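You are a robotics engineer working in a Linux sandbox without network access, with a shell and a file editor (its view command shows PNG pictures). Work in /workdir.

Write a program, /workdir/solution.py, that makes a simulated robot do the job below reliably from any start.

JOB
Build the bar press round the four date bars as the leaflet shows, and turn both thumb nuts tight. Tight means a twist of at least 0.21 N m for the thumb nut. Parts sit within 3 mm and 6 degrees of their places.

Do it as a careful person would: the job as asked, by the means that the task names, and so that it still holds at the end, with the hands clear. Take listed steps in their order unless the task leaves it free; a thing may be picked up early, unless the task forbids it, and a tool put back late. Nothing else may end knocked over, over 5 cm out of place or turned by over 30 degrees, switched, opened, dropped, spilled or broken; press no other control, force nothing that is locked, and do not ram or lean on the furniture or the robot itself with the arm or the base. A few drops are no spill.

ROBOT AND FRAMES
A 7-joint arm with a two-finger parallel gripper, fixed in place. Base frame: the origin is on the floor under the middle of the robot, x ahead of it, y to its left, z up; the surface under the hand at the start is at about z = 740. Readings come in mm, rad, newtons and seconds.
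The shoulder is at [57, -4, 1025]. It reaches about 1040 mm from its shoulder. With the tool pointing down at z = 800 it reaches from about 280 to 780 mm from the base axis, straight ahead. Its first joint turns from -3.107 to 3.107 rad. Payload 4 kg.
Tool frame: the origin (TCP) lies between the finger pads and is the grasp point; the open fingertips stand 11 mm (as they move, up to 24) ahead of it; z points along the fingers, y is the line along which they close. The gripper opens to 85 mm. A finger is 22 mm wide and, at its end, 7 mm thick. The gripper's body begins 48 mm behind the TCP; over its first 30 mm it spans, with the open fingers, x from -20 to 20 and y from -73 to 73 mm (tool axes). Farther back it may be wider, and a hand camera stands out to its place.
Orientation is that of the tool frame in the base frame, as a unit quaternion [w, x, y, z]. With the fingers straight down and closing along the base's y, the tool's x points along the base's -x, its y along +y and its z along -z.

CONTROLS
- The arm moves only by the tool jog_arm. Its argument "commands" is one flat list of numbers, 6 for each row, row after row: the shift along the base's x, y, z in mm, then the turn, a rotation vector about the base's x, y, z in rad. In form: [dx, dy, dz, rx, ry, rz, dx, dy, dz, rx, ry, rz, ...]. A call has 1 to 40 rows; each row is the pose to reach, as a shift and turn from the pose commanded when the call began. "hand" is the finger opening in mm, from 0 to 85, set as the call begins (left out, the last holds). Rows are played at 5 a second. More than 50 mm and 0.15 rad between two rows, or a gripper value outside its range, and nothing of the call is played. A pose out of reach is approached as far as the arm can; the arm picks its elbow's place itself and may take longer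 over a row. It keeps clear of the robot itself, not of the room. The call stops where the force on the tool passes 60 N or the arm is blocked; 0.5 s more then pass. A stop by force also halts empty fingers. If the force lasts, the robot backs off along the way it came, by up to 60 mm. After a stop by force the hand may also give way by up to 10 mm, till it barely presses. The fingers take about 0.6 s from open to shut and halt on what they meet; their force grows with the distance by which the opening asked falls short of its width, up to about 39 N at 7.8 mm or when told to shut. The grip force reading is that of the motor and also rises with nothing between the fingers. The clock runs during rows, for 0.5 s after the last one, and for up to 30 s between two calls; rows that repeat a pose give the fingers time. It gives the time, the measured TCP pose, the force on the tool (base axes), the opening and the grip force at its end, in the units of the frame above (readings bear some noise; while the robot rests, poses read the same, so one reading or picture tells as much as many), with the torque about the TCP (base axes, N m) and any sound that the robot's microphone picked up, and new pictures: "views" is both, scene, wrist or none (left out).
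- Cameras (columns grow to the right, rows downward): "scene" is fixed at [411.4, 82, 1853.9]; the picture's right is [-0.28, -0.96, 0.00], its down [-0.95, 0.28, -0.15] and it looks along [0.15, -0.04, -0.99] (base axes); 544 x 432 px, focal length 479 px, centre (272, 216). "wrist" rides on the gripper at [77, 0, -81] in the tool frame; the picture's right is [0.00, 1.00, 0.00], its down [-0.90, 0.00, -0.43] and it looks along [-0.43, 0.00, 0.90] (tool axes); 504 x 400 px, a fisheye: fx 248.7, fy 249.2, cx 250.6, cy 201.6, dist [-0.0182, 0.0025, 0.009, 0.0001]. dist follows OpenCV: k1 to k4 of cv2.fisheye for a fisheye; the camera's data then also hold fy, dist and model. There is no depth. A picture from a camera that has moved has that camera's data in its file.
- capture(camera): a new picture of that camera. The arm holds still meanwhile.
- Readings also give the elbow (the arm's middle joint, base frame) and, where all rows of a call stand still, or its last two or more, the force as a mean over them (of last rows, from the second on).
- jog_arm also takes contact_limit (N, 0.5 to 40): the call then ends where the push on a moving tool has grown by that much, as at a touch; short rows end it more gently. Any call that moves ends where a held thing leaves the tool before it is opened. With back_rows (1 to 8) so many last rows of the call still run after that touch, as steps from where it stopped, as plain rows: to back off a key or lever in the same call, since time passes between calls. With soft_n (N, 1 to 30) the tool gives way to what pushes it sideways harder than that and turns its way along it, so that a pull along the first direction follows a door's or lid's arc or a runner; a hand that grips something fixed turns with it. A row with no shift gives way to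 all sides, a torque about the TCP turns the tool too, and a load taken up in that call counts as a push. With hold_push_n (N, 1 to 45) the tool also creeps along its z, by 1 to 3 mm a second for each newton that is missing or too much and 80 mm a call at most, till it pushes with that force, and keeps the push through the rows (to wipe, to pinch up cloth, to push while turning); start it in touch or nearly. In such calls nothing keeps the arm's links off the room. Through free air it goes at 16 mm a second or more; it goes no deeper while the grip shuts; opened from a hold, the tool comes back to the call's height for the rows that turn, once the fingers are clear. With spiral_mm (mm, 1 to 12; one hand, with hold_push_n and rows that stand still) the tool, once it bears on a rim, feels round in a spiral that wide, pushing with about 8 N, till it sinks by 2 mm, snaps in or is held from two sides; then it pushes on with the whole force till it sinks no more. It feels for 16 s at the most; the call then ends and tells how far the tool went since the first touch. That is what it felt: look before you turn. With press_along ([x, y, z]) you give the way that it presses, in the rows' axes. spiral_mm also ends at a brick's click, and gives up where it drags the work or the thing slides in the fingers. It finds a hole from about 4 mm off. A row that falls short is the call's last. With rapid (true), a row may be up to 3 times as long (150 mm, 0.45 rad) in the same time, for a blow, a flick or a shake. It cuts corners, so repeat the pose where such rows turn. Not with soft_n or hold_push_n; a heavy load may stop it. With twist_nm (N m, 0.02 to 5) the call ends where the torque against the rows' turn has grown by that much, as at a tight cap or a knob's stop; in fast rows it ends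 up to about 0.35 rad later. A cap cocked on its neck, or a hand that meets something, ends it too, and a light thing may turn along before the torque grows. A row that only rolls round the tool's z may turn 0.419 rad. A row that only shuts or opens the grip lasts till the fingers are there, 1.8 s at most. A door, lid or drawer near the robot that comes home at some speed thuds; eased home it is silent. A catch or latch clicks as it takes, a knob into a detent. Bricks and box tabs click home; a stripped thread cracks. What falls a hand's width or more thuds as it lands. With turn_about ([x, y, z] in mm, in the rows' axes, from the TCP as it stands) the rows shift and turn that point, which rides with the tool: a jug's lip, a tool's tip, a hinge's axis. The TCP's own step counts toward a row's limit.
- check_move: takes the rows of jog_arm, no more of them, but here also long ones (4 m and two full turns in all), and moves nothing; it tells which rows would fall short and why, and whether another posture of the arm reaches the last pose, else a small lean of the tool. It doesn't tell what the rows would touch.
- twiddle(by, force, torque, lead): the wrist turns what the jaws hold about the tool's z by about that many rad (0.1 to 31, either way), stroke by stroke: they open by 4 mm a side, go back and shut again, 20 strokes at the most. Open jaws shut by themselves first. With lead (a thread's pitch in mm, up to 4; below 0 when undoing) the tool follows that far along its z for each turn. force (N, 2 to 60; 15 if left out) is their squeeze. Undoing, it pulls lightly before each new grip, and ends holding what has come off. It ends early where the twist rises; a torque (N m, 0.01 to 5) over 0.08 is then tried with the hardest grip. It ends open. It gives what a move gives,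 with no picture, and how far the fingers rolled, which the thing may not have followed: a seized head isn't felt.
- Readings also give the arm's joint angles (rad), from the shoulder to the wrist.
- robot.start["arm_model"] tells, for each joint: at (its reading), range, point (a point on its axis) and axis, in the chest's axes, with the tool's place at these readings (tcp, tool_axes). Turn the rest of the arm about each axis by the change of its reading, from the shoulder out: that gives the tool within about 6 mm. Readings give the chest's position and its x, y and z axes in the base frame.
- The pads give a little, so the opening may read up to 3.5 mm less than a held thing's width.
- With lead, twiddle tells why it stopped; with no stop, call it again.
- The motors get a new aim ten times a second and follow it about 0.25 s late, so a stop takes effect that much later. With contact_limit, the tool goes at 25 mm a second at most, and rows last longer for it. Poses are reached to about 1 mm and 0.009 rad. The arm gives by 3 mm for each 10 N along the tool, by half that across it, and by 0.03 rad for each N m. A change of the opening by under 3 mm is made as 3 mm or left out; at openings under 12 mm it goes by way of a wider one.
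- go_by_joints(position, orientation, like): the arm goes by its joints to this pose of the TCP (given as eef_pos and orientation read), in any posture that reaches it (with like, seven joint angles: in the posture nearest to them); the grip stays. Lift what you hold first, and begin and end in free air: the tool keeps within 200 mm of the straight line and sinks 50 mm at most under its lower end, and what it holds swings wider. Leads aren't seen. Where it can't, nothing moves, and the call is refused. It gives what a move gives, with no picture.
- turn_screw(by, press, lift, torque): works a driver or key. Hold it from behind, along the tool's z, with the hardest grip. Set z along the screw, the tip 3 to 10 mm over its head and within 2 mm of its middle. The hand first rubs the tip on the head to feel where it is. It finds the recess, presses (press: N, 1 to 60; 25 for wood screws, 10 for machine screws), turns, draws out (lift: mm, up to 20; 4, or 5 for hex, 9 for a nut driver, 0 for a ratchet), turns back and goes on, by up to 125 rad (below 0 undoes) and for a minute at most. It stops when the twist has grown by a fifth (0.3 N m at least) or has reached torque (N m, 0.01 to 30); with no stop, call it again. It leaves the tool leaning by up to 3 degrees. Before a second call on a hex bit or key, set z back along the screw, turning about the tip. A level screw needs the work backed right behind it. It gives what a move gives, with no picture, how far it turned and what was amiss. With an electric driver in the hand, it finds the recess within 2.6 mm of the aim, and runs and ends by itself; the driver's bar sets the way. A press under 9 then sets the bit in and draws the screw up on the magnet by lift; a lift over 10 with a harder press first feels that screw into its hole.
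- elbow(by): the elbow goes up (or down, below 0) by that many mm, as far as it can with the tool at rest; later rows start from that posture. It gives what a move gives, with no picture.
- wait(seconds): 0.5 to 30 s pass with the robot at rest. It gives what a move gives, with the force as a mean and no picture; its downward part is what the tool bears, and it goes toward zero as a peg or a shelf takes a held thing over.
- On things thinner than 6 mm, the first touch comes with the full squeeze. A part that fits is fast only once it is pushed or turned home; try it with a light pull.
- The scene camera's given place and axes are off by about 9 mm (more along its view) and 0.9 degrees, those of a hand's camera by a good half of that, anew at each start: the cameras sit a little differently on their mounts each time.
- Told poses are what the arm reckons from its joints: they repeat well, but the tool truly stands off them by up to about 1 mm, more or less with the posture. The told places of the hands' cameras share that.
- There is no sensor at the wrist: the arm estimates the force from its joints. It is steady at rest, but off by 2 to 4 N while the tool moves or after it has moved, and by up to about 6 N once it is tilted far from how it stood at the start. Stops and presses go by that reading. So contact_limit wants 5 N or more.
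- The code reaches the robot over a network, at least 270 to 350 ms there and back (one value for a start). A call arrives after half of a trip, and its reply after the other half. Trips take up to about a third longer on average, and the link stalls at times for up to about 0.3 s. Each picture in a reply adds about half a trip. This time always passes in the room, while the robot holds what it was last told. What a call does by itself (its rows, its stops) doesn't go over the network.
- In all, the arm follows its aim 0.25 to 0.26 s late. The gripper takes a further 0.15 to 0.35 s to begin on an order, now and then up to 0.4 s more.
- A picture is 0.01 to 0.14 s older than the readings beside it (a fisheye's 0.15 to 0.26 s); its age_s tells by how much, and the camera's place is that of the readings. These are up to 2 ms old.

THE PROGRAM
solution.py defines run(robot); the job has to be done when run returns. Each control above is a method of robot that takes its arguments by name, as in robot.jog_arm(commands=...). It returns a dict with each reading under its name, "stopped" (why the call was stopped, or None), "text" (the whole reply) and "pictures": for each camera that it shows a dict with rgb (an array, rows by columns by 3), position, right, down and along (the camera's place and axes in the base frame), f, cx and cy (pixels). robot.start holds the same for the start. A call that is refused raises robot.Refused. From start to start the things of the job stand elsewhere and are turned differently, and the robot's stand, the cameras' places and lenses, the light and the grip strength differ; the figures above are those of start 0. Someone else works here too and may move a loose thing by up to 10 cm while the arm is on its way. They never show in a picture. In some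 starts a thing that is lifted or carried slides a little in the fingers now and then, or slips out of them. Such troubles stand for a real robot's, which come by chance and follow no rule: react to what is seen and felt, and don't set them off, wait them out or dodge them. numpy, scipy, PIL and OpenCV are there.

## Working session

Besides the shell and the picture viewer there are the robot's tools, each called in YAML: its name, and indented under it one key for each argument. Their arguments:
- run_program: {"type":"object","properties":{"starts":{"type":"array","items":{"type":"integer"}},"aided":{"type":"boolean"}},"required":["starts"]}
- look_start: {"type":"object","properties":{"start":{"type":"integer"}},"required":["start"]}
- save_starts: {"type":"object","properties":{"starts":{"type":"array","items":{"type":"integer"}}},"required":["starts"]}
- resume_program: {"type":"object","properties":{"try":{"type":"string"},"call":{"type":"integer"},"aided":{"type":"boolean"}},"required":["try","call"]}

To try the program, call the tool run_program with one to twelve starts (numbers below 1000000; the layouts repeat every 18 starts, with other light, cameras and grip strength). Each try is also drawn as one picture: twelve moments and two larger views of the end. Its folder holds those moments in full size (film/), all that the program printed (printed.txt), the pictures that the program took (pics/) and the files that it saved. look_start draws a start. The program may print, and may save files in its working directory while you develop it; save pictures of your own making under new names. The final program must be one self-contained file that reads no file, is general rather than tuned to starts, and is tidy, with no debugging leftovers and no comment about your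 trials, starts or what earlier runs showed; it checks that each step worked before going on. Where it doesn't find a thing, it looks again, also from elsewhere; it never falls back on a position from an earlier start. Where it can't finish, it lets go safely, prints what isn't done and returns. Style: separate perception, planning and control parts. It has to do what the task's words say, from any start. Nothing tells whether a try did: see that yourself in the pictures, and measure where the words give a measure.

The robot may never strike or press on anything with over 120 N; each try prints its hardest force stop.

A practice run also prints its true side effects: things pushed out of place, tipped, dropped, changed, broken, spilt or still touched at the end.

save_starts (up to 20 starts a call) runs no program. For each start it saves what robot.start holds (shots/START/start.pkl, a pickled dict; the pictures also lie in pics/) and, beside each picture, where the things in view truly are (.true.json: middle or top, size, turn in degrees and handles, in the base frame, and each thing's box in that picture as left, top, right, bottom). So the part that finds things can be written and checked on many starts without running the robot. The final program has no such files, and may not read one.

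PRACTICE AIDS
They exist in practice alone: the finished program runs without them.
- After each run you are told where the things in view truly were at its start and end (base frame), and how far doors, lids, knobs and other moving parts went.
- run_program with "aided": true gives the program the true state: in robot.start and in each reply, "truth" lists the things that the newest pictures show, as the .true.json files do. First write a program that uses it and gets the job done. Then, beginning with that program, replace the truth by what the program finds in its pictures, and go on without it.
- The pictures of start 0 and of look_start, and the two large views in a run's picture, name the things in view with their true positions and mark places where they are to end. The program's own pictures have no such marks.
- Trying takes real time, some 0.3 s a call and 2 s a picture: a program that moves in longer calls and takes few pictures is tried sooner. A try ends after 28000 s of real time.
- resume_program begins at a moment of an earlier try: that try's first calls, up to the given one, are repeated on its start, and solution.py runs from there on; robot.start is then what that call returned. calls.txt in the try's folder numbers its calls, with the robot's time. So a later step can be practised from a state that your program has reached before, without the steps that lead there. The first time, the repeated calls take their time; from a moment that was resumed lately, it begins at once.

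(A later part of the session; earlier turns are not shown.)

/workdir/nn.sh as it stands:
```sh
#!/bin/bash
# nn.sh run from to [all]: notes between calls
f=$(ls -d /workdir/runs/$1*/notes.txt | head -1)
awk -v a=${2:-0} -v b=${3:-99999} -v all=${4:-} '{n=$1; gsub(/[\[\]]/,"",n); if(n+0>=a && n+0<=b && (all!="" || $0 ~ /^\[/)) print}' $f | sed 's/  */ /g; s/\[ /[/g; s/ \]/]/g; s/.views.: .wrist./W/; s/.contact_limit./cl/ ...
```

```bash
cd /workdir && cat src/40_plan.py
```

```text
# ======================================================================================================
# Planning
# ======================================================================================================

DOWN = pose(turn=Y * np.pi)
SHOULDER = np.array([60.0, 0.0, 1025.0])
WRIST_LENGTH = 310.0
UPPER_ARM, FOREARM = 420.0, 314.0
EASY_REACH, FULL_REACH = 712.0, 724.0  # from the shoulder to the wrist
HEADROOM = 14.0  # between the highest thing and the travelling hand or its load
WIDEST = 80.0  # that the fingers can take
LEAFLET_SLOPE = 60 * DEG
OVERHANG = 11.0  # of a plate that is laid on the table's edge


@dataclass
class Handling:
    """How a kind of part is held and put in."""
    width: float  # between the pads
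    tip: float  # the fingertips' height over its foot
    offsets: tuple  # where along it the fingers may take it
    rim: float  # the height over its seat at which it enters
    soft: bool = False  # hard parts get the full grip


HANDLING = {
    WALL: Handling(16, 4, (0, 17.5, -17.5, 35, -35), 15),
    PLATE: Handling(4, 12.5, (0, 6, -6, 12, -12, 22, -22), 28),
    BAR: Handling(27, 8, (0, 6, -6, 12, -12, 18, -18), 32, soft=True),
    BLOCK: Handling(18, 14.5, (0, 8, -8), 12),
    BEAM: Handling(28, 2.5, (0, 20, -20, 35, -35), 37),
    SPACER: Handling(22, 2, (0,), 23),
    NUT: Handling(29, 4.7, (0,), 11),
}
FLOOR = BASE_TOP + 0.7
SEAT_HEIGHTS = {WALL: FLOOR, PLATE: FLOOR, BAR: FLOOR, BLOCK: FLOOR + 20, BEAM: FLOOR + 54, SPACER: FLOOR + 68,
                NUT: FLOOR + 80.3}


def all_seats(scene, shape):
    """The places of this kind of part in the press; plates and cells go by the walls as they stand."""
    base, height = scene.base.place, SEAT_HEIGHTS[shape]
    if shape is WALL:
        return [base @ pose((0, -PIN_Y, height)), base @ pose((0, PIN_Y, height), Z * np.pi)]
    if shape is BEAM:
        return [base @ pose(Z * height)]
    if shape in (SPACER, NUT):
        return [base @ pose((x, 0, height)) for x in (-STUD_X, STUD_X)]
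    right, left = sorted((inverse(base) @ wall.place for wall in scene.built if wall.shape is WALL),
                         key=lambda wall: wall[1, 3])
    seats = []
    for x in GROOVES if shape is PLATE else CELLS:
        one, two = apply(right, (x, 8, 28)), apply(left, (-x, 8, 28))
        seats.append(base @ pose((*(one + two)[:2] / 2, height), Z * heading(two - one)))
    return seats


def free_seats(scene, shape):
    taken = [thing.place[:2, 3] for thing in scene.built if thing.shape is shape]
    return [seat for seat in all_seats(scene, shape) if all(np.linalg.norm(seat[:2, 3] - t) > 12 for t in taken)]


def lean_and_yaw(tool):
    """Splits the tool's turn into a yaw of the tool pointing down and a lean that follows it."""
    lean = turn_between(-Z, tool[:3, 2])
    return lean, heading((pose(turn=-lean) @ tool @ DOWN)[:3, 0])


def tool_pose(position, yaw, lean=(0, 0, 0)):
    return pose(position, lean) @ pose(turn=Z * yaw) @ DOWN


def is_level(tool):
    return tilt(tool @ DOWN) > 65 * DEG


def upright(tool):
    return tool_pose(tool[:3, 3], lean_and_yaw(tool)[1])


def middle_yaw(position):
    """The yaw at which the last joint stands in the middle of its range."""
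    return np.pi + heading(position - SHOULDER)


def handier_yaw(position, yaw):
    """This yaw or its opposite, whichever leaves the last joint more room."""
    return min((yaw, yaw + np.pi), key=lambda yaw: abs(wrap(yaw - middle_yaw(position))))


def wrist_offset(tool):
    return apply(tool, -WRIST_LENGTH * Z) - SHOULDER


def within_reach(tool):
    """The pose, leaning as far as it must for the arm to reach it with ease."""
    while np.linalg.norm(wrist_offset(tool)) > EASY_REACH and tool[2, 2] < -0.5:
        axis = unit(np.cross(tool[:3, 2], wrist_offset(tool)))
        tool = nudged(tool, pose(tool[:3, 3]), np.array([0, 0, 0, *axis * 0.01]))
    return tool


def wrist_angles(tool):
    """The angles of the last three joints with the elbow straight up, in degrees."""
    wrist = wrist_offset(tool)
    reach = np.linalg.norm(wrist)
    bent = np.arccos(np.clip((reach ** 2 + FOREARM ** 2 - UPPER_ARM ** 2) / (2 * reach * FOREARM), -1, 1))
    forearm = pose(turn=Z * heading(wrist)) @ pose(turn=Y * (np.arccos(wrist[2] / reach) + bent))
    turn = (inverse(forearm) @ tool)[:3, :3]
    return np.array([heading(turn[:, 2]), np.arccos(np.clip(turn[2, 2], -1, 1)), heading(turn[2])]) / DEG


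def posture_cost(tool):
    wrist = wrist_offset(tool)
    swivel, bend, turn = 0, 0, wrap(lean_and_yaw(tool)[1] - middle_yaw(tool[:3, 3])) / DEG
    turns = [turn]
    if tilt(tool @ DOWN) > 30 * DEG:  # the last joint has to get there from where it stands with the tool upright
        swivel, bend, leaning = wrist_angles(tool)
        turns.append(turn + wrap((leaning - turn) * DEG) / DEG)
    swivel, turn = abs(swivel), np.abs(turns).max()
    if np.linalg.norm(wrist) > FULL_REACH or np.hypot(*wrist[:2]) < 240 or swivel > 105 or bend > 108 or turn > 155:
        return np.inf
    strain = 0.3 * max(0, np.linalg.norm(wrist) - EASY_REACH) + 0.1 * max(0, swivel - 60)
    return strain + 0.01 * turn + 0.1 * max(0, turn - 115)


@functools.lru_cache(maxsize=None)
def hand_points(gap):
    spacings = [10] + 2 * [4, 6, 8, 8] + [20, 30, 12]
    return np.vstack([solid.surface(spacing) for solid, spacing in zip(gripper(gap) + WRIST, spacings)])


class Room:
    """What the hand has to keep clear of."""

    def __init__(self, scene, without=None):
        self.scene = scene
        supports = scene.mats + scene.racks
        self.solids = [(solid, 2.0 if thing in supports else 5.0)
                       for thing in scene.things if thing is not without for solid in thing.solids()]
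        self.middles = np.array([solid.place[:3, 3] for solid, _ in self.solids])
        self.radii = np.array([np.linalg.norm(solid.half) for solid, _ in self.solids])

    def crowding(self, points):
        """0 if the points are well clear, more the tighter it gets, and infinite where they touch."""
        height = points[:, 2] - TABLE_Z
        leaflet = height * np.cos(LEAFLET_SLOPE) - (points[:, 0] - self.scene.high[0] + 10) * np.sin(LEAFLET_SLOPE)
        table = np.maximum(height, self.scene.low[0] - points[:, 0])
        gaps = [(table.min(), 2.0), (leaflet.min(), 8.0), (points[:, 1].min() - self.scene.right_limit, 8.0)]
        points = points[height < STUD_TOP + 15]
        if len(points):
            outside = np.maximum(0, np.maximum(points.min(0) - self.middles, self.middles - points.max(0)))
            near = np.flatnonzero(np.linalg.norm(outside, axis=1) < self.radii + 5)
            gaps += [(self.solids[k][0].distance(points).min(), self.solids[k][1]) for k in near]
        if min(gap for gap, _ in gaps) < 0.8:
            return np.inf
        return sum(0.5 * max(0, wanted - gap) ** 2 for gap, wanted in gaps)

    def cost(self, tool, gap, way=Z):
        """How hard it is for the hand to stand there with this opening, coming from that way."""
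        cost = posture_cost(tool) + 20 * sum(distance_between(tool, failed) < 10 for failed in self.scene.failed)
        for back in (0, 20) if np.isfinite(cost) else ():
            cost += self.crowding(apply(shifted(tool, back * way), hand_points(round(gap))))
        return cost


@dataclass
class Pick:
    tool: np.ndarray
    opening: float
    grip: np.ndarray  # the part's place in the tool's frame once it is held
    handling: Handling
    cost: float
    up: np.ndarray = None  # if the part is only taken to be put down again: which of its axes is to point up then


def release_opening(handling):
    return min(85, max(handling.width + 6, 13))


def best_seat(room, shape, grip, seats):
    """The cost and the place of the seat that is best reached with this grip. Soft food is let go above it."""
    handling = HANDLING[shape]
    options = [(np.inf, None, None)]
    goals = [(seat, goal) for seat in seats for goal in shape.equals(seat)]
    for seat, goal in sorted(goals, key=lambda pair: posture_cost(pair[1] @ inverse(grip)))[:8]:
        for more in (0, 2, 4) if shape is BAR else (0,):
            drop = handling.rim - handling.tip + 2.5 + more if shape is BAR else 0
            tool = shifted(goal, drop * Z) @ inverse(grip)
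            cost = room.cost(tool, release_opening(handling)) + 2 * more
            cost += posture_cost(shifted(tool, Z * (handling.rim + 5 - drop))) + 0.2 * tilt(tool @ DOWN) / DEG
            options.append((cost, goal, drop))
    return min(options, key=lambda option: option[0])


def retry_offsets(shape, seat):
    """Offsets from the seat to try in turn, first along the line on which this kind of part has the least play."""
    axes = (Y, X) if shape is PLATE else (X, Y)
    step = 1.2 if shape.colour == "brown" else 0.8
    return [np.zeros(3)] + [seat[:3, :3] @ (side * step * axis) for axis in axes for side in (1, -1)]


def grasps(shape):
    """The tool's poses in the part's frame that hold it, each with a cost, cheapest first."""
    handling = HANDLING[shape]
    pitches = (0, 8, -8, 16, -16, 24, -24) if shape.turns <= 2 else (0, 10, -10)
    yaws = np.linspace(0, 2 * np.pi, max(2, shape.turns), endpoint=False)
    options = []
    for yaw, offset, pitch, higher in itertools.product(yaws, handling.offsets, pitches, (0, 2, 4, 7)):
        tip = pose((offset, 0, handling.tip + higher), Z * yaw) @ pose(turn=Y * pitch * DEG) @ DOWN
        cost = 0.3 * abs(offset) + abs(pitch) * (3 if shape.turns > 2 else 0.25) + 1.5 * higher
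        options.append((cost, tip @ pose(-Z * finger_reach(handling.width))))
    return sorted(options, key=lambda option: option[0])


def best_approach(room, tool, handling, rolls):
    """The cost, pose and opening for taking hold there. Rolled fingers set the part straight as they shut."""
    pads = tool @ pose(Z * (finger_reach(handling.width) - 6))
    best = (np.inf, None, None)
    for roll, spare in itertools.product(rolls, (18, 12, 8)):
        rolled = nudged(tool, pads, np.array([0, 0, 0, roll * DEG, 0, 0]))
        opening = min(85, handling.width + spare + abs(roll) / 3)
        cost = 0.7 * abs(roll) + 0.04 * (18 - spare) ** 2 + 0.1 * tilt(rolled @ DOWN) / DEG
        if cost + posture_cost(rolled) < best[0]:
            way = -rolled[:3, 2]
            cost += room.cost(rolled, opening, way)
            cost += room.crowding(apply(rolled, hand_points(round(handling.width + 2))))
            best = min(best, (cost, rolled, opening), key=lambda option: option[0])
    return best


def plan_upright_pick(scene, part, seats):
    """The best way to take an upright part so that it can go into one of the seats, or None."""
    room, handling, best = Room(scene, part), HANDLING[part.shape], None
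    rolls = (0, 5, -5) if handling.soft else (0, 5, -5, 10, -10, 15, -15, 20, -20)  # more would dent it
    for cost, grasp in grasps(part.shape):
        if best and cost > best.cost - 0.5:
            break
        taking, tool, opening = best_approach(room, part.place @ grasp, handling, rolls)
        cost += taking
        if np.isfinite(cost):
            cost += best_seat(room, part.shape, inverse(grasp), seats)[0]
        if cost < (best.cost if best else np.inf):
            best = Pick(tool, opening, inverse(grasp), handling, cost)
    return best


def plan_ledge_pick(scene, plate):
    """The way to take a plate that lies over the table's near edge by its faces, with a level hand. Or None."""
    outward = plate if plate.place[0, 2] < 0 else upside_down(plate)
    overhang = scene.low[0] - apply(outward.place, 2 * PLATE.centre)[0]
    if outward.place[0, 2] > -0.98 or overhang < 7:
        return None
    room, handling = Room(scene, plate), HANDLING[PLATE]
    picks = []
    for place, short in itertools.product(PLATE.equals(outward.place), (1.5, 3.5)):
        grasp = pose(Z * (PLATE.size[2] - overhang + short + finger_reach(handling.width))) @ DOWN
        cost, tool, opening = best_approach(room, place @ grasp, handling, (0, 5, -5))
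        picks.append(Pick(tool, opening, inverse(grasp), handling, cost + short))
    return min((pick for pick in picks if pick.tool is not None), key=lambda pick: pick.cost, default=None)


def turns_needed(shape, up):
    """How often a part that lies with this axis of its own upward has yet to be taken and turned by a quarter.

    A hand can only turn a part about the line along which it closes, so long parts go by way of standing on end.
    A plate won't stay so; it goes by way of the table's edge.
    """
    axis = np.argmax(np.abs(up))
    if shape is PLATE:
        return (3, 1, 0)[axis]
    if axis == 2:
        return 2 if shape in ONE_WAY_UP and up[2] < 0 else 0
    return 2 if shape.size[0] > WIDEST and axis == 1 or shape is BLOCK and axis == 0 else 1


def pinched(shape, tip):
    """What lies between the pads with the fingertips there, in the part's frame: its area and its ends along y."""
    pads = apply(tip, np.stack(np.meshgrid(np.arange(-10.5, 11), 0, np.arange(-29.5, 0)), -1).reshape(-1, 3))
    axis, inside, ends = tip[:3, 1], False, [np.inf, -np.inf]
    for solid in shape.solids:
        middle, half = (solid.place[:3, 3] - tip[:3, 3]) @ axis, np.linalg.norm(solid.half * axis)
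        touched = solid.distance(pads + middle * axis) < 0
        if touched.any():
            inside, ends = inside | touched, [min(ends[0], middle - half), max(ends[1], middle + half)]
    return np.sum(inside), ends


def any_grasps(part):
    """The ways to pinch a part however it lies: each with a cost, the width and the tool's pose in its frame."""
    shape, up = part.shape, part.place[2, :3]
    level = unit(np.cross(up, Z) + 1e-6 * X)
    axes = [X, Y, Z] if shape.turns <= 2 else [level, Z] if abs(up[2]) < 0.98 else circle(8)[:4]
    for axis in [axis for axis in axes if abs(axis @ up) < 0.77]:
        rise = unit(up - axis * (axis @ up))
        floor = (shape.skin @ rise).min() + 1
        offsets = (0,) if shape.turns > 2 or abs(axis[0]) > 0.5 else (0, 0.2, -0.2, 0.35, -0.35)
        for pitch, offset, deep, higher in itertools.product((0, 10, -10, 20, -20, 35, -35, 45, -45, 55, -55), offsets,
                                                             (7, 3, -1), (0, 4, 9, 15)):
            along = -pose(turn=axis * pitch * DEG)[:3, :3] @ rise
            tip = shape.centre + offset * shape.size[0] * X + deep * along
            tip = tip + rise * (higher + max(0, floor + 11 * abs(np.sin(pitch * DEG)) - tip @ rise))
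            if shape.turns > 2 and abs(up[2]) < 0.7 and (tip - shape.centre) @ along < 2.5:
                continue  # taken above its middle, a round part would squirt out
            tip = pose(tip, np.column_stack([np.cross(axis, along), axis, along]))
            area, (one, other) = pinched(shape, tip)
            if area >= 5 and other - one <= WIDEST:
                cost = 40 / np.sqrt(area) + 25 * (area < 25) + 0.2 * abs(offset) * shape.size[0] + 0.3 * higher
                grasp = tip @ pose((0, (one + other) / 2, -finger_reach(other - one)))
                yield cost, other - one, grasp
                yield cost, other - one, grasp @ pose(turn=Z * np.pi)


def laid_down(shape, grip, width, up):
    """The place on z = 0 of the held part with this axis upward; it lies higher where the hand is in the way."""
    place = shape.resting(turn_between(up, Z) if up[2] > -0.5 else X * np.pi)
    drop = max(0, 1.5 - apply(place @ inverse(grip), hand_points(round(width)))[:, 2].min())
    return shifted(place, drop * Z), drop


def plan_turn_over(scene, part):
    """The way to take a part that can't be built in as it lies which leaves it best off when put down, or None."""
    room, shape, options = Room(scene, part), part.shape, []
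    for cost, width, grasp in any_grasps(part):
        across = Z if abs(grasp[2, 1]) < 0.5 else X
        for up in [side * axis for side in (1, -1) for axis in (across, np.cross(across, grasp[:3, 1]))]:
            lean = np.arccos(np.clip(-up @ grasp[:3, 2], -1, 1)) / DEG
            if lean < 92:
                strain = 0.15 * lean + 0.3 * max(0, lean - 58)
                options.append((cost + strain + 60 * turns_needed(shape, up), width, grasp, up))
    best = None
    for cost, width, grasp, up in sorted(options, key=lambda option: option[0]):
        if best and cost > best.cost - 2:
            break
        handling = Handling(width, 0, (0,), 0, HANDLING[shape].soft)
        taking, tool, opening = best_approach(room, part.place @ grasp, handling, (0,))
        if np.isfinite(taking):
            place, drop = laid_down(shape, inverse(grasp), width, up)
            palm = apply(grasp, hand_points(round(opening)))
            clear = min(solid.distance(palm).min() for solid in shape.solids) > 2
            if clear and drop <= (0 if abs(up[0]) > 0.5 else 5) and (not best or cost + taking + 2 * drop < best.cost):
                best = Pick(tool, opening, inverse(grasp), handling, cost + taking + 2 * drop, up)
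    return best


def plan_pick(scene, part):
    """The best way to take the part: if it can be, so that it goes straight into the press. Or None."""
    pick = None
    if tilt(part.place) < 35 * DEG:
        pick = plan_upright_pick(scene, part, free_seats(scene, part.shape))
    elif part.shape is PLATE:
        pick = plan_ledge_pick(scene, part)
    return pick or plan_turn_over(scene, part)


def plan_drag(scene, part):
    """The pose in which the shut fingers press on a part that can't be taken as it lies, and the shift that draws it
    to where it can be. Or None."""
    room, skin = Room(scene, part), apply(part.place, part.shape.skin)
    top = skin[np.linalg.norm(skin[:, :2] - part.centre[:2], axis=1) < 9, 2].max()
    spot = (*part.centre[:2], top + finger_reach(0))
    tools = [within_reach(tool_pose(spot, heading(way))) for way in circle(12)]
    for distance, way in itertools.product((30, 60, 90, 130), circle(12)):
        moved = scene.rested(replace(part, place=shifted(part.place, distance * way)))
        end = apply(moved.place, part.shape.skin)
        swept = np.vstack([end] + [skin[::3] + by * way for by in np.arange(5, distance, 5)])
        on_table = np.all((end[:, :2] > scene.low + 20) & (end[:, :2] < scene.high - 20))
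        if not on_table or not np.isfinite(room.crowding(swept + 3.5 * Z)) or not plan_pick(scene, moved):
            continue
        shift = moved.centre - part.centre
        costs = [sum(room.cost(shifted(tool, 3 * Z + share * shift * (1, 1, share == 1)), 0) for share in (0, 0.5, 1))
                 for tool in tools]
        if np.isfinite(min(costs)):
            return tools[np.argmin(costs)], distance * way
    return None


def spare_places(scene, shape, grip, width, up):
    """The free and flat places on which the held part can be put down with this axis upward, handiest first."""
    room, rest = Room(scene), laid_down(shape, grip, width, up)[0]
    outline = apply(rest, shape.skin[::3]) * (1, 1, 0)
    outline = outline + (25 if abs(up[0]) > 0.5 else 12) * unit(outline)
    xs, ys = [np.arange(low + 50, high - 40, 20) for low, high in zip(scene.low, scene.high)]
    yaws, on_ledge = np.arange(12) * np.pi / 6, shape is PLATE and abs(up[1]) > 0.5
    opening = min(85, width + (6 if on_ledge else 18))
    if on_ledge:
        xs, ys, yaws = [scene.low[0] + PLATE.size[2] / 2 - OVERHANG], np.arange(270, ys[-1], 5), yaws[3::6]
    options = []
    for x, y, yaw in itertools.product(xs, ys, yaws):
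        place = pose((x, y, 0), Z * yaw)
        points = apply(place, outline)
        edge = min((points[:, :2] - scene.low).min(), (scene.high - points[:, :2]).min())
        cost = posture_cost(shifted(place, Z * TABLE_Z) @ rest @ inverse(grip))
        cost += 0.03 * abs((y if on_ledge else np.linalg.norm((x, y) - SHOULDER[:2])) - 450) + 0.1 * max(0, 70 - edge)
        if (edge > 10 or on_ledge) and np.isfinite(cost):
            options.append((cost, place, points))
    for _, place, points in sorted(options, key=lambda option: option[0]):
        ground = scene.ground(points, scene.mats + scene.racks + [scene.base])
        flat = np.ptp(ground) < 1 and ground[0] < TABLE_Z + MAT.size[2] + 1
        if flat and room.crowding(points + Z * (ground[0] + 9)) < 1:
            place = shifted(place, Z * ground[0]) @ rest
            tool = place @ inverse(grip)
            above = raised(tool, load=apply(grip, shape.skin))
            if room.cost(tool, opening, -tool[:3, 2]) + posture_cost(above) < 15:
                yield place


def spare_place(scene, shape, grip, width, up):
    """A place to put the held part down, if possible one from which it can be taken a step further. Or None."""
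    places = list(itertools.islice(spare_places(scene, shape, grip, width, up), 0, 60, 5))
    for place in places:
        pick = plan_pick(scene, right_way_up(Thing(shape, place)))
        if pick and (pick.up is None or turns_needed(shape, pick.up) < turns_needed(shape, up)):
            return place
    return places[0] if places else None


def raised(tool, skyline=TABLE_Z + STUD_TOP, load=np.zeros((0, 3))):
    """The pose, as high as it must be for the hand and these points of its load to pass over the skyline."""
    lowest = apply(tool, np.vstack([load, hand_points(40)]))[:, 2].min()
    return shifted(tool, Z * max(0, skyline + HEADROOM - lowest))


def camera_at(camera, position, yaw, pitch=0.0):
    """The tool's pose that puts the camera there; the pitch swings its view from the fingers outward."""
    tool = tool_pose((0, 0, 0), yaw) @ pose(turn=Y * pitch)
    for _ in range(3):
        tool = within_reach(shifted(tool, position - apply(tool, camera.mount[:3, 3])))
    return tool


def left_of(limit, tool):
    """The pose, shifted as far as it must be for the hand and the wrist to stay to the left of this y."""
    return shifted(tool, Y * max(0, limit + 20 - apply(tool, hand_points(85))[:, 1].min()))


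def survey_poses(camera, again, limit):
    """Views that together show the table; they differ each time that it is looked over again."""
    shift = np.array([35 * np.sin(2.1 * again), 35 * np.sin(1.3 * again), TABLE_Z + 320 - 30 * (again % 2)])
    spots = [(490, 120), (490, 380), (690, 360), (720, 120), (720, -120), (690, -340), (490, -340), (490, -120)]
    return [left_of(limit, camera_at(camera, (x, y, 0) + shift, np.pi)) for x, y in spots]


def calibration_poses(camera, base):
    """Views of the base from all round, with the tool leaning this way and that."""
    top = apply(base.place, Z * BASE_TOP)
    poses = []
    for yaw, pitch, height in ((-130, 22, 230), (-70, -8, 215), (-40, 28, 200), (0, 5, 260), (40, 28, 200),
                               (70, -8, 215), (130, 22, 230)):
        yaw = middle_yaw(top) + yaw * DEG
        sight = (tool_pose((0, 0, 0), yaw) @ pose(turn=Y * (pitch + 14) * DEG) @ camera.mount)[:3, 2]
        tool = camera_at(camera, top + sight * height / sight[2], yaw, pitch * DEG)
        poses.append(within_reach(raised(tool)))
    return poses


def study_poses(scene, part):
    """Two views of a loose part, one from either side."""
    along = part.place[:3, 0] if abs(part.place[2, 0]) < 0.7 else part.place[:3, 2]
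    yaw = heading(along) if part.shape.turns <= 2 else middle_yaw(part.centre)
    over = raised(tool_pose(part.centre, handier_yaw(part.centre, yaw)), scene.skyline)
    room, chosen = Room(scene), []
    for side in (-1, 1):
        poses = [left_of(scene.right_limit, raised(within_reach(over @ pose((-15, side * by, 0))), scene.skyline))
                 for by in (60, 30, 0, -25)]
        clear = [tool for tool in poses if room.crowding(apply(tool, hand_points(60))) < 5]
        chosen.append((clear or poses[2:])[0])
    return chosen


def pair_of_poses(tool):
    """This pose and one that looks at the same spot from more straight above."""
    return tool, within_reach(shifted(tool, -60 * unit(tool[:3, 0] * (1, 1, 0))))


def pull_needed(scene):
    """The shift of the base that brings its far stud within the reach of a hand that points straight down."""
    studs = [tool_pose(seat[:3, 3] + Z * (HANDLING[NUT].rim + 35), 0) for seat in all_seats(scene, NUT)]
    far = max((wrist_offset(tool) for tool in studs), key=np.linalg.norm)
    if np.linalg.norm(far) < FULL_REACH - 2:
        return np.zeros(3)
    return -unit(far * (1, 1, 0)) * min(40, np.linalg.norm(far) - EASY_REACH)
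```

```bash
cd /workdir/dev && python3 t73.py | cut -c1-170; cd ..; grep -n "===== nut" runs/027_start145/notes.txt
```

```text
100 58.4(2,d0.2)T 56.7(1,d0.1)T OK
100 58.4(1,d0.9)T 55.5(-2,d0.8)T OK
101 57.5(0,d0.9)T 54.7(1,d0.6)T OK
101 57.2(2,d0.1)T 55.6(0,d0.4)T OK
102 58.3(2,d0.1)T 56.7(2,d0.8)T OK
102 58.3(1,d0.3)T 56.1(0,d0.1)T OK
103 57.4(1,d0.4)T 55.3(0,d0.4)T OK
103 57.8(1,d0.2)T 55.2(0,d0.1)T OK
104 57.9(-0,d0.9)T 55.6(6,d0.9) OK
104 55.7(5,d0.5) 58.2(2,d0.5)T S48.4(1)* h48.4 OK
105 58.3(1,d0.9)T 55.6(-0,d0.7)T OK
105 57.7(2,d0.3)T 55.1(2,d0.8)T OK
106 57.7(1,d0.5)T 56.0(1,d0.1)T OK
106 58.0(0,d0.8)T 55.5(0,d0.6)T OK
107 58.5(2,d0.9)T 55.5(1,d0.3)T OK
107 58.5(1,d0.7)T 56.4(0,d1.1)T OK
108 58.4(2,d0.7)T 57.8(-1,d0.1)T S55.6(9) h55.6 OK
108 58.5(2,d0.4)T 56.5(1,d1.2)T OK
109 58.1(2,d0.4)T 56.5(1,d0.6)T OK
109 58.1(1,d0.9)T 55.9(3,d1.2) OK
110 57.7(1,d1.1)T 55.9(1,d0.9)T OK
110 53.5(2,d1.1) 52.4(-1,d0.2) OK
111 57.4(1,d0.5)T 57.2(1,d0.4)T S54.4(7) h54.4 OK
111 57.0(2,d0.9)T 55.2(-2,d0.5)T OK
130 57.8(-0,d0.5)T 56.0(0,d0.9)T OK
130 57.3(1,d1.6)T 55.0(2,d0.9)T OK
131 58.4(0,d0.1)T 55.7(0,d0.4)T OK
131 58.2(1,d0.1)T 56.2(0,d0.1)T OK
132 57.3(2,d0.5)T 55.1(-2,d0.4)T OK
132 58.0(1,d0.5)T 55.0(-0,d0.6)T OK
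133 57.9(2,d0.3)T 55.4(-0,d0.5)T OK
133 58.5(2,d0.3)T 55.9(0,d0.1)T OK
134 57.8(2,d0.5)T 58.2(1,d0.4)T S54.2(7) h54.2 OK
134 56.1(4,d0.5)T 54.8(-1,d0.3)T OK
135 58.9(0,d0.4)T 56.9(-3,d0.3)T OK
135 58.1(1,d0.1)T 55.6(5,d0.2) OK
136 58.7(1,d0.1)T 56.7(1,d0.8)T OK
136 58.3(2,d0.5)T 55.4(1,d0.3)T OK
137 57.3(2,d0.8)T 56.7(0,d0.2)T S54.5(6) h54.5 OK
137 58.2(2,d0.6)T 55.7(-0,d0.8)T OK
138 58.0(-0,d1.2)T 55.9(1,d0.7)T OK
138 58.5(2,d1.2)T 55.3(1,d0.5)T OK
139 58.2(1,d1.4)T 56.1(-2,d0.2)T OK
139 57.8(1,d0.0)T 55.3(1,d0.9)T OK
140 57.6(1,d0.3)T 54.3(2,d0.5)T OK
140 57.4(2,d1.4)T 55.8(1,d0.9)T OK
141 57.6(1,d0.3)T 55.5(2,d1.1)T OK
141 57.7(1,d0.7)T 55.8(4,d0.7) OK
142 57.7(1,d0.3)T 55.6(-0,d0.4)T OK
142 57.4(1,d0.5)T 54.7(0,d0.1)T OK
143 57.4(1,d0.1)T 55.6(1,d1.2) OK
143 57.5(1,d0.1)T 54.2(0,d0.8)T OK
144 58.5(2,d1.2)T 55.7(-1,d0.7)T OK
144 58.4(3,d0.9)T 56.2(-1,d0.4)T OK
145 55.6(3,d1.5) 57.4(1,d0.6)T S55.0(11) h55.0 54.9(-1,d0.6)T S54.7(12) h54.7 55.2(0,d1.8)T S55.0(12) h55.0 57.5(1,d0.6)T S55.3(10) h55.3 55.8(1,d1.7)T S55.4(2) h55.4
145 55.5(1,d0.7)T 58.0(1,d0.4)T S54.3(9) h54.3 OK
145 55.1(3,d1.8) 55.7(2,d1.0)T S54.5(10) h54.5 54.4(2,d1.9) S53.8(10) h53.9 58.6(1,d1.0) S53.7(4)* h53.7 56.6(1,d1.4) S53.3(9) h53.3
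145 63.8(-1,d1.7)T 63.9(-3,d1.0)T S61.3(12) h62.8
146 57.8(2,d0.2)T 55.9(-0,d0.2)T OK
146 58.1(1,d0.2)T 55.2(-1,d0.4)T OK
147 57.3(2,d0.3)T 57.3(1,d0.4)T S53.9(8) h53.9 OK
147 57.9(2,d0.6)T 55.9(2,d0.3)T OK
148 58.2(1,d0.3)T 56.3(3,d0.7)T OK
148 57.4(2,d0.3)T 55.5(1,d0.9)T OK
149 58.8(4,d0.5)T 56.2(2,d0.3)T OK
149 58.0(-0,d0.3)T 56.0(-1,d1.0)T OK
150 57.7(2,d0.2)T 55.9(2,d0.3)T OK
150 58.0(1,d0.3)T 55.6(-2,d0.4)T OK
151 57.8(2,d0.6)T 55.6(1,d0.6)T OK
151 58.6(1,d0.4)T 55.8(-2,d0.7)T OK
152 57.4(0,d0.7)T 55.2(1,d0.4)T OK
152 58.5(2,d0.6)T 56.4(2,d0.6)T OK
153 58.5(2,d0.7)T 56.5(1,d0.7)T OK
153 58.2(2,d0.8)T 55.3(-1,d1.0)T OK
733:[451] ===== nut
823:[510] ===== nut
849:[528] ===== nut
887:[551] ===== nut
977:[608] ===== nut
995:[620] ===== nut
```

```bash
cd /workdir && W=170 ./nn.sh 027_start145 466 512 a | head -80
```

```text
 466 jog 1312s [-0.7 -1. -9.1] {cl: 8} -> [558.5, 73.7, 873.7] l[0.08 0.35] y-169.9 F[-0.6, 1.5, 2.5] g28.4/27.8 q7 -0.016 
 467 jog 1316s [0.4 0.6 -8.9] {cl: 6} -> [558.7, 74.3, 869.2] l[0.58 -0.06] y-169.9 F[-1.3, 0.8, 3.2] g28.4/28.1 q7 -0.014 TOUCH 
[467] touch 869.2
 468 jog 1333s [0. 0. 0.] {'hold_push_n': 8, 'spiral_mm': 2} -> [557.4, 72.3, 866.8] l[-0.33 -0.15] y-169.1 F[1.4, 2.3, 10.6] g28.4/27.9 q7 -0.012 TEXT mean force: [-0.98
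 469 jog 1335s [0. 0. 0.] {'hold_push_n': 2} -> [557.3, 72.2, 866.8] l[-0.31 -0.37] y-169.8 F[4.4, 1.5, -0.1] g28.4/27.5 q7 -0.023 
 470 jog 1337s [1.6 2.1 19.] -> [557.7, 71.7, 886.9] l[-0.25 0.21] y-170.5 F[-0.1, 1.5, 1.9] g28.4/27.9 q7 -0.024 
 471 jog 1338s [1.2 2.6 -4.1] {W, cl: 8} -> [558.2, 73.6, 882.3] l[0.02 -0.23] y-170.0 F[0.1, 2.0, 1.3] g28.4/27.5 q7 -0.017 
[471] held nut 557.8 73.3 861.9 y70.0 t0.3 s0.77 d [-0.42 0.32 -0.12] [-0.01 0.23 -0.] 
[471] press True moved [-1.23 -0.45 0.04] base 658.7 36.2 791.3 y160.4 t0.3 s0.61
 472 jog 1340s [-0.91 -1.83 -8.7] {cl: 8} -> [557.7, 72.5, 873.0] l[0.44 0.27] y-169.6 F[0.0, 0.8, 2.3] g28.4/28.3 q7 -0.002 
 473 jog 1344s [-0.41 -0.73 -8.4] {cl: 6} -> [557.9, 71.9, 866.6] l[0.36 -0.2] y-169.4 F[-1.1, 1.9, 1.2] g28.4/27.6 q7 -0.003 TOUCH 
[473] touch 866.6
 474 jog 1362s [0. 0. 0.] {'hold_push_n': 8, 'spiral_mm': 2} -> [557.9, 72.0, 866.4] l[0.27 -0.44] y-170.5 F[-6.7, 0.4, 11.7] g28.4/28.1 q7 -0.019 TEXT mean force: [-4.05
 475 jog 1363s [0. 0. 0.] {'hold_push_n': 2} -> [557.9, 72.0, 866.4] l[0.27 -0.44] y-169.4 F[-3.7, 0.0, 0.9] g28.4/27.7 q7 -0.005 
 476 jog 1365s [-0.61 0.57 19.2] -> [559.4, 72.5, 885.9] l[0.47 -0.07] y-170.0 F[-0.9, 1.6, 1.7] g28.4/28.0 q7 -0.009 
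 477 jog 1367s [-2.11 0.07 -3.3] {W, cl: 8} -> [556.8, 72.7, 882.5] l[0.34 0.03] y-169.4 F[-0.6, -0.4, 3.6] g28.4/27.7 q7 -0.002 
[477] held nut 555.7 72.4 862.3 y70.5 t0.6 s0.78 d [-1. 0.28 -0.25] [-0.03 0.38 -0.] 
[477] press True moved [0.27 -0.16 -0.16] base 659.0 36.0 791.1 y160.4 t0.3 s0.61
 478 jog 1369s [1.41 0.53 -9.15] {cl: 8} -> [557.6, 73.9, 873.0] l[-0.09 -0.24] y-169.4 F[-2.2, 1.2, 1.5] g28.4/27.6 q7 -0.012 
 479 jog 1373s [0.61 -0.67 -8.65] {cl: 6} -> [558.2, 72.2, 866.5] l[0.34 0.03] y-169.6 F[0.2, -1.1, 1.7] g28.4/28.1 q7 -0.003 TOUCH 
[479] touch 866.5
 480 jog 1390s [0. 0. 0.] {'hold_push_n': 8, 'spiral_mm': 2} -> [558.2, 72.2, 866.3] l[0.36 -0.2] y-170.9 F[-5.3, -2.5, 11.9] g28.4/27.5 q7 -0.023 TEXT mean force: [-3.24
 481 jog 1392s [0. 0. 0.] {'hold_push_n': 2} -> [558.2, 72.2, 866.3] l[0.48 -0.19] y-170.1 F[-2.4, -1.2, 1.1] g28.4/27.3 q7 -0.009 
 482 jog 1394s [0.01 0.23 19.05] -> [559.2, 73.3, 886.9] l[0.35 -0.08] y-169.6 F[-1.7, -0.1, 1.1] g28.4/27.9 q7 -0.002 
 483 jog 1396s [-0.99 -0.87 -4.55] {W, cl: 8} -> [557.9, 72.4, 882.4] l[0.35 -0.08] y-169.6 F[0.4, 0.6, 2.4] g28.4/27.6 q7 0.0 
[483] held nut 556.3 72.0 862.3 y70.6 t0.4 s0.76 d [-1.55 0.23 -0.43] [-0.08 0.37 -0.] 
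[483] press True moved [-0.09 0.54 -0.29] base 658.9 36.7 790.9 y160.2 t0.1 s0.61
 484 jog 1398s [1.74 1.25 -9.58] {cl: 8} -> [560.1, 74.1, 872.3] l[-0.03 0.34] y-169.4 F[0.5, 0.5, 2.1] g28.4/28.3 q7 -0.007 
 485 jog 1402s [-0.46 -0.45 -8.48] {cl: 6} -> [559.5, 73.9, 868.5] l[-0.03 0.34] y-170.0 F[-0.5, 0.5, 2.9] g28.4/27.5 q7 -0.016 TOUCH 
[485] touch 868.5
 486 jog 1420s [0. 0. 0.] {'hold_push_n': 8, 'spiral_mm': 2} -> [558.4, 72.8, 866.3] l[0.13 -0.22] y-170.9 F[-0.3, 0.1, 10.0] g28.4/27.6 q7 -0.026 TEXT mean force: [-2.33
 487 jog 1421s [0. 0. 0.] {'hold_push_n': 2} -> [558.4, 72.8, 866.3] l[0.03 -0.34] y-170.0 F[2.6, 1.0, 1.1] g28.4/27.6 q7 -0.012 
 488 jog 1423s [0.44 0.85 18.52] -> [557.9, 73.4, 884.5] l[0.21 0.25] y-169.4 F[0.7, 1.0, 3.4] g28.4/27.5 q7 -0.002 
 489 jog 1425s [0.94 0.25 -2.68] {W, cl: 8} -> [559.2, 73.3, 881.8] l[0.21 0.25] y-170.0 F[-1.3, 0.0, 2.1] g28.4/28.5 q7 -0.007 
[489] held nut 557.2 72.8 861.9 y70.1 t0.5 s0.78 d [-1.84 0.3 -0.54] [0.05 0.43 -0.] 
[489] press True moved [0.13 0.23 -0.23] base 659.0 37.0 790.6 y160.3 t0.1 s0.61
 490 jog 1427s [-0.87 0.6 -9.37] {cl: 8} -> [557.7, 74.5, 872.4] l[-0.22 -0.13] y-169.6 F[0.2, -0.4, 3.1] g28.4/27.7 q7 -0.012 
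 491 jog 1431s [0.63 -0.6 -8.97] {cl: 6} -> [558.3, 72.9, 866.3] l[-0.1 -0.12] y-169.6 F[-1.6, -1.2, 4.0] g28.4/28.0 q7 -0.007 TOUCH 
[491] touch 866.3
 492 jog 1448s [0. 0. 0.] {'hold_push_n': 8, 'spiral_mm': 2} -> [558.3, 72.8, 865.9] l[0.24 -0.09] y-168.4 F[2.6, -0.4, 2.4] g28.4/27.8 q7 0.016 TEXT mean force: [-3.17, 
 493 jog 1450s [0. 0. 0.] {'hold_push_n': 2} -> [558.3, 72.8, 865.9] l[0.24 -0.09] y-169.3 F[2.0, -0.1, 1.2] g28.4/28.0 q7 0.002 
[493] TROUBLE the nut doesn't go onto the stud
[493] PUT ASIDE
 494 jog 1452s [0. 0. 18.22] -> [557.0, 72.3, 883.7] l[0.24 -0.09] y-169.3 F[-0.2, -0.5, 2.5] g28.4/27.9 q7 0.003 
 495 jog 1455s [4.7 -118.98 0.35] {W} -> [561.5, -46.4, 883.9] l[0.23 0.23] y179.9 F[-0.8, -0.5, 2.7] g28.4/27.8 q7 0.086 
[495] held nut 559.6 -46.6 864.2 y60.0 t0.6 s0.78 d [-1.73 0.3 -0.8] [-0.1 -0.07 -0.] 
 496 jog 1460s [-0.08 -0.34 -106.21] {W, cl: 8} -> [561.1, -46.5, 777.5] l[0.11 -0.46] y-180.0 F[-0.8, -0.5, 2.4] g28.4/27.2 q7 0.082 
[496] held nut 559.5 -46.6 757.9 y60.0 t0.3 s0.74 d [-1.59 0.16 -0.84] [-0.05 -0.19 -0.] 
 497 jog 1462s [0.14 -0.35 -6.85] {cl: 8} -> [561.3, -46.5, 770.0] l[0.11 -0.46] y-180.0 F[0.8, 1.1, 2.4] g28.4/28.0 q7 0.082 
 498 jog 1466s [0. 0. -8.] {cl: 5} -> [561.7, -46.6, 766.7] l[0.11 -0.46] y-180.0 F[-0.1, 1.4, 2.6] g28.4/27.8 q7 0.082 TOUCH 
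 499 jog 1468s [0. 0. 0.] {'hand': 35.0} -> [561.7, -46.6, 766.7] l[0.11 -0.46] y-180.0 F[-0.2, 1.4, 2.4] g34.9/0.0 q7 0.082 
 500 jog 1470s [0. 0. 112.05] -> [561.3, -47.3, 879.0] l[0.11 -0.46] y-180.0 F[-1.0, 1.8, 3.1] g34.9/0.1 q7 0.086 
 501 jog 1473s [-116.16 202.26 72.91] {W, 'hand': 85} -> [445.6, 155.5, 951.7] l[-0.34 0.] y179.8 F[-0.9, -0.3, 1.5] g85.3/0.1 q7 -0.421 
 502 jog 1476s [-0.46 259.46 0.21] {W, 'hand': 85} -> [445.0, 415.0, 951.7] l[0.11 0.23] y-179.5 F[0.7, 0.9, 2.7] g85.3/0.1 q7 -0.857 
 503 jog 1479s [209.68 -13.6 -7.61] {W, 'hand': 85} -> [654.7, 401.0, 944.4] l[4.45 -7.01] y179.7 F[-1.4, 0.0, 3.2] g85.3/0.1 q7 -0.618 
 504 jog 1481s [20.44 -246.04 7.51] {W, 'hand': 85} -> [674.8, 155.4, 951.7] l[-0.11 0.11] y-180.0 F[1.1, 0.2, 2.5] g85.3/0.0 q7 -0.276 
 505 jog 1484s [0.34 -240.44 0.21] {W, 'hand': 85} -> [675.3, -85.8, 951.0] l[0. 0.11] y179.9 F[-0.5, -0.2, 1.5] g85.3/0.1 q7 0.11 
 506 jog 1487s [-30.16 -219.24 0.91] {W, 'hand': 85} -> [644.9, -304.8, 952.3] l[0.11 0.] y-179.5 F[-1.1, 0.9, 2.7] g85.3/0.0 q7 0.471 
 507 jog 1490s [-199.76 -0.24 -0.39] {W, 'hand': 85} -> [445.2, -304.2, 951.8] l[0. -0.] y179.8 F[0.6, -1.1, 2.0] g85.3/0.2 q7 0.618 
 508 jog 1493s [-0.06 219.16 0.11] {W, 'hand': 85} -> [445.2, -85.4, 952.5] l[0. -0.] y179.8 F[-0.4, 0.6, 3.1] g85.3/0.1 q7 0.152 
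 509 jog 1501s [210.6 122.72 -73.9] {W} -> [655.6, 37.2, 878.0] l[0.03 0.16] y-108.6 F[0.4, 0.2, 2.6] g85.3/0.1 q7 0.962 
 510 jog 1503s [-18.84 -56.77 0.6] {W} -> [637.0, -19.1, 879.1] l[0.16 -0.03] y-108.0 F[-1.2, 1.0, 2.8] g85.3/0.0 q7 1.051 
[510] press True moved [-0.18 -0.91 0.13] base 655.5 36.4 791.2 y161.4 t0.2 s0.61
[510] fallen nut 653.4 -245.4 755.0 y57.8 t0.0 s0.79 c0.79 ; nut 653.3 -245.3 754.8 y0.2 t0.0 s0.77 c0.78 ; nut 561.4 -46.5 747.6 y60.1 t0.0 s0.74 c0.74 
[510] loose 2 [449.66 -497.] [844. 550.] mat 648.7 -217.6 743.9 y0.0 t0.0 s0.63; mat 644.6 370.6 744.0 y0.1 t0.0 s0.54; rack 657.9 371.6 752.5 y90.0 t0.0 s0.67; base 655.
[510] ===== nut
 511 jog 1536s [-85.03 33.72 -0.09] {W, 'hand': 60} -> [552.4, 13.7, 878.7] l[-0.1 0.23] y174.4 F[1.1, -0.4, 3.6] g60.1/0.1 q7 -0.194 
 512 jog 1539s [-11.51 -118.56 0.31] {W, 'hand': 60} -> [540.3, -104.8, 879.1] l[-0.1 0.23] y174.5 F[-0.7, 0.6, 1.8] g60.1/0.0 q7 0.038 
[512] settle nut 561.3 -46.5 748.1 y56.0 t0.0 s0.80 
[512] plan cost 0.4 open 47 at [0. 0. 4.7] lean 0.0 tool lean 0.0 29 None 0.1s
```

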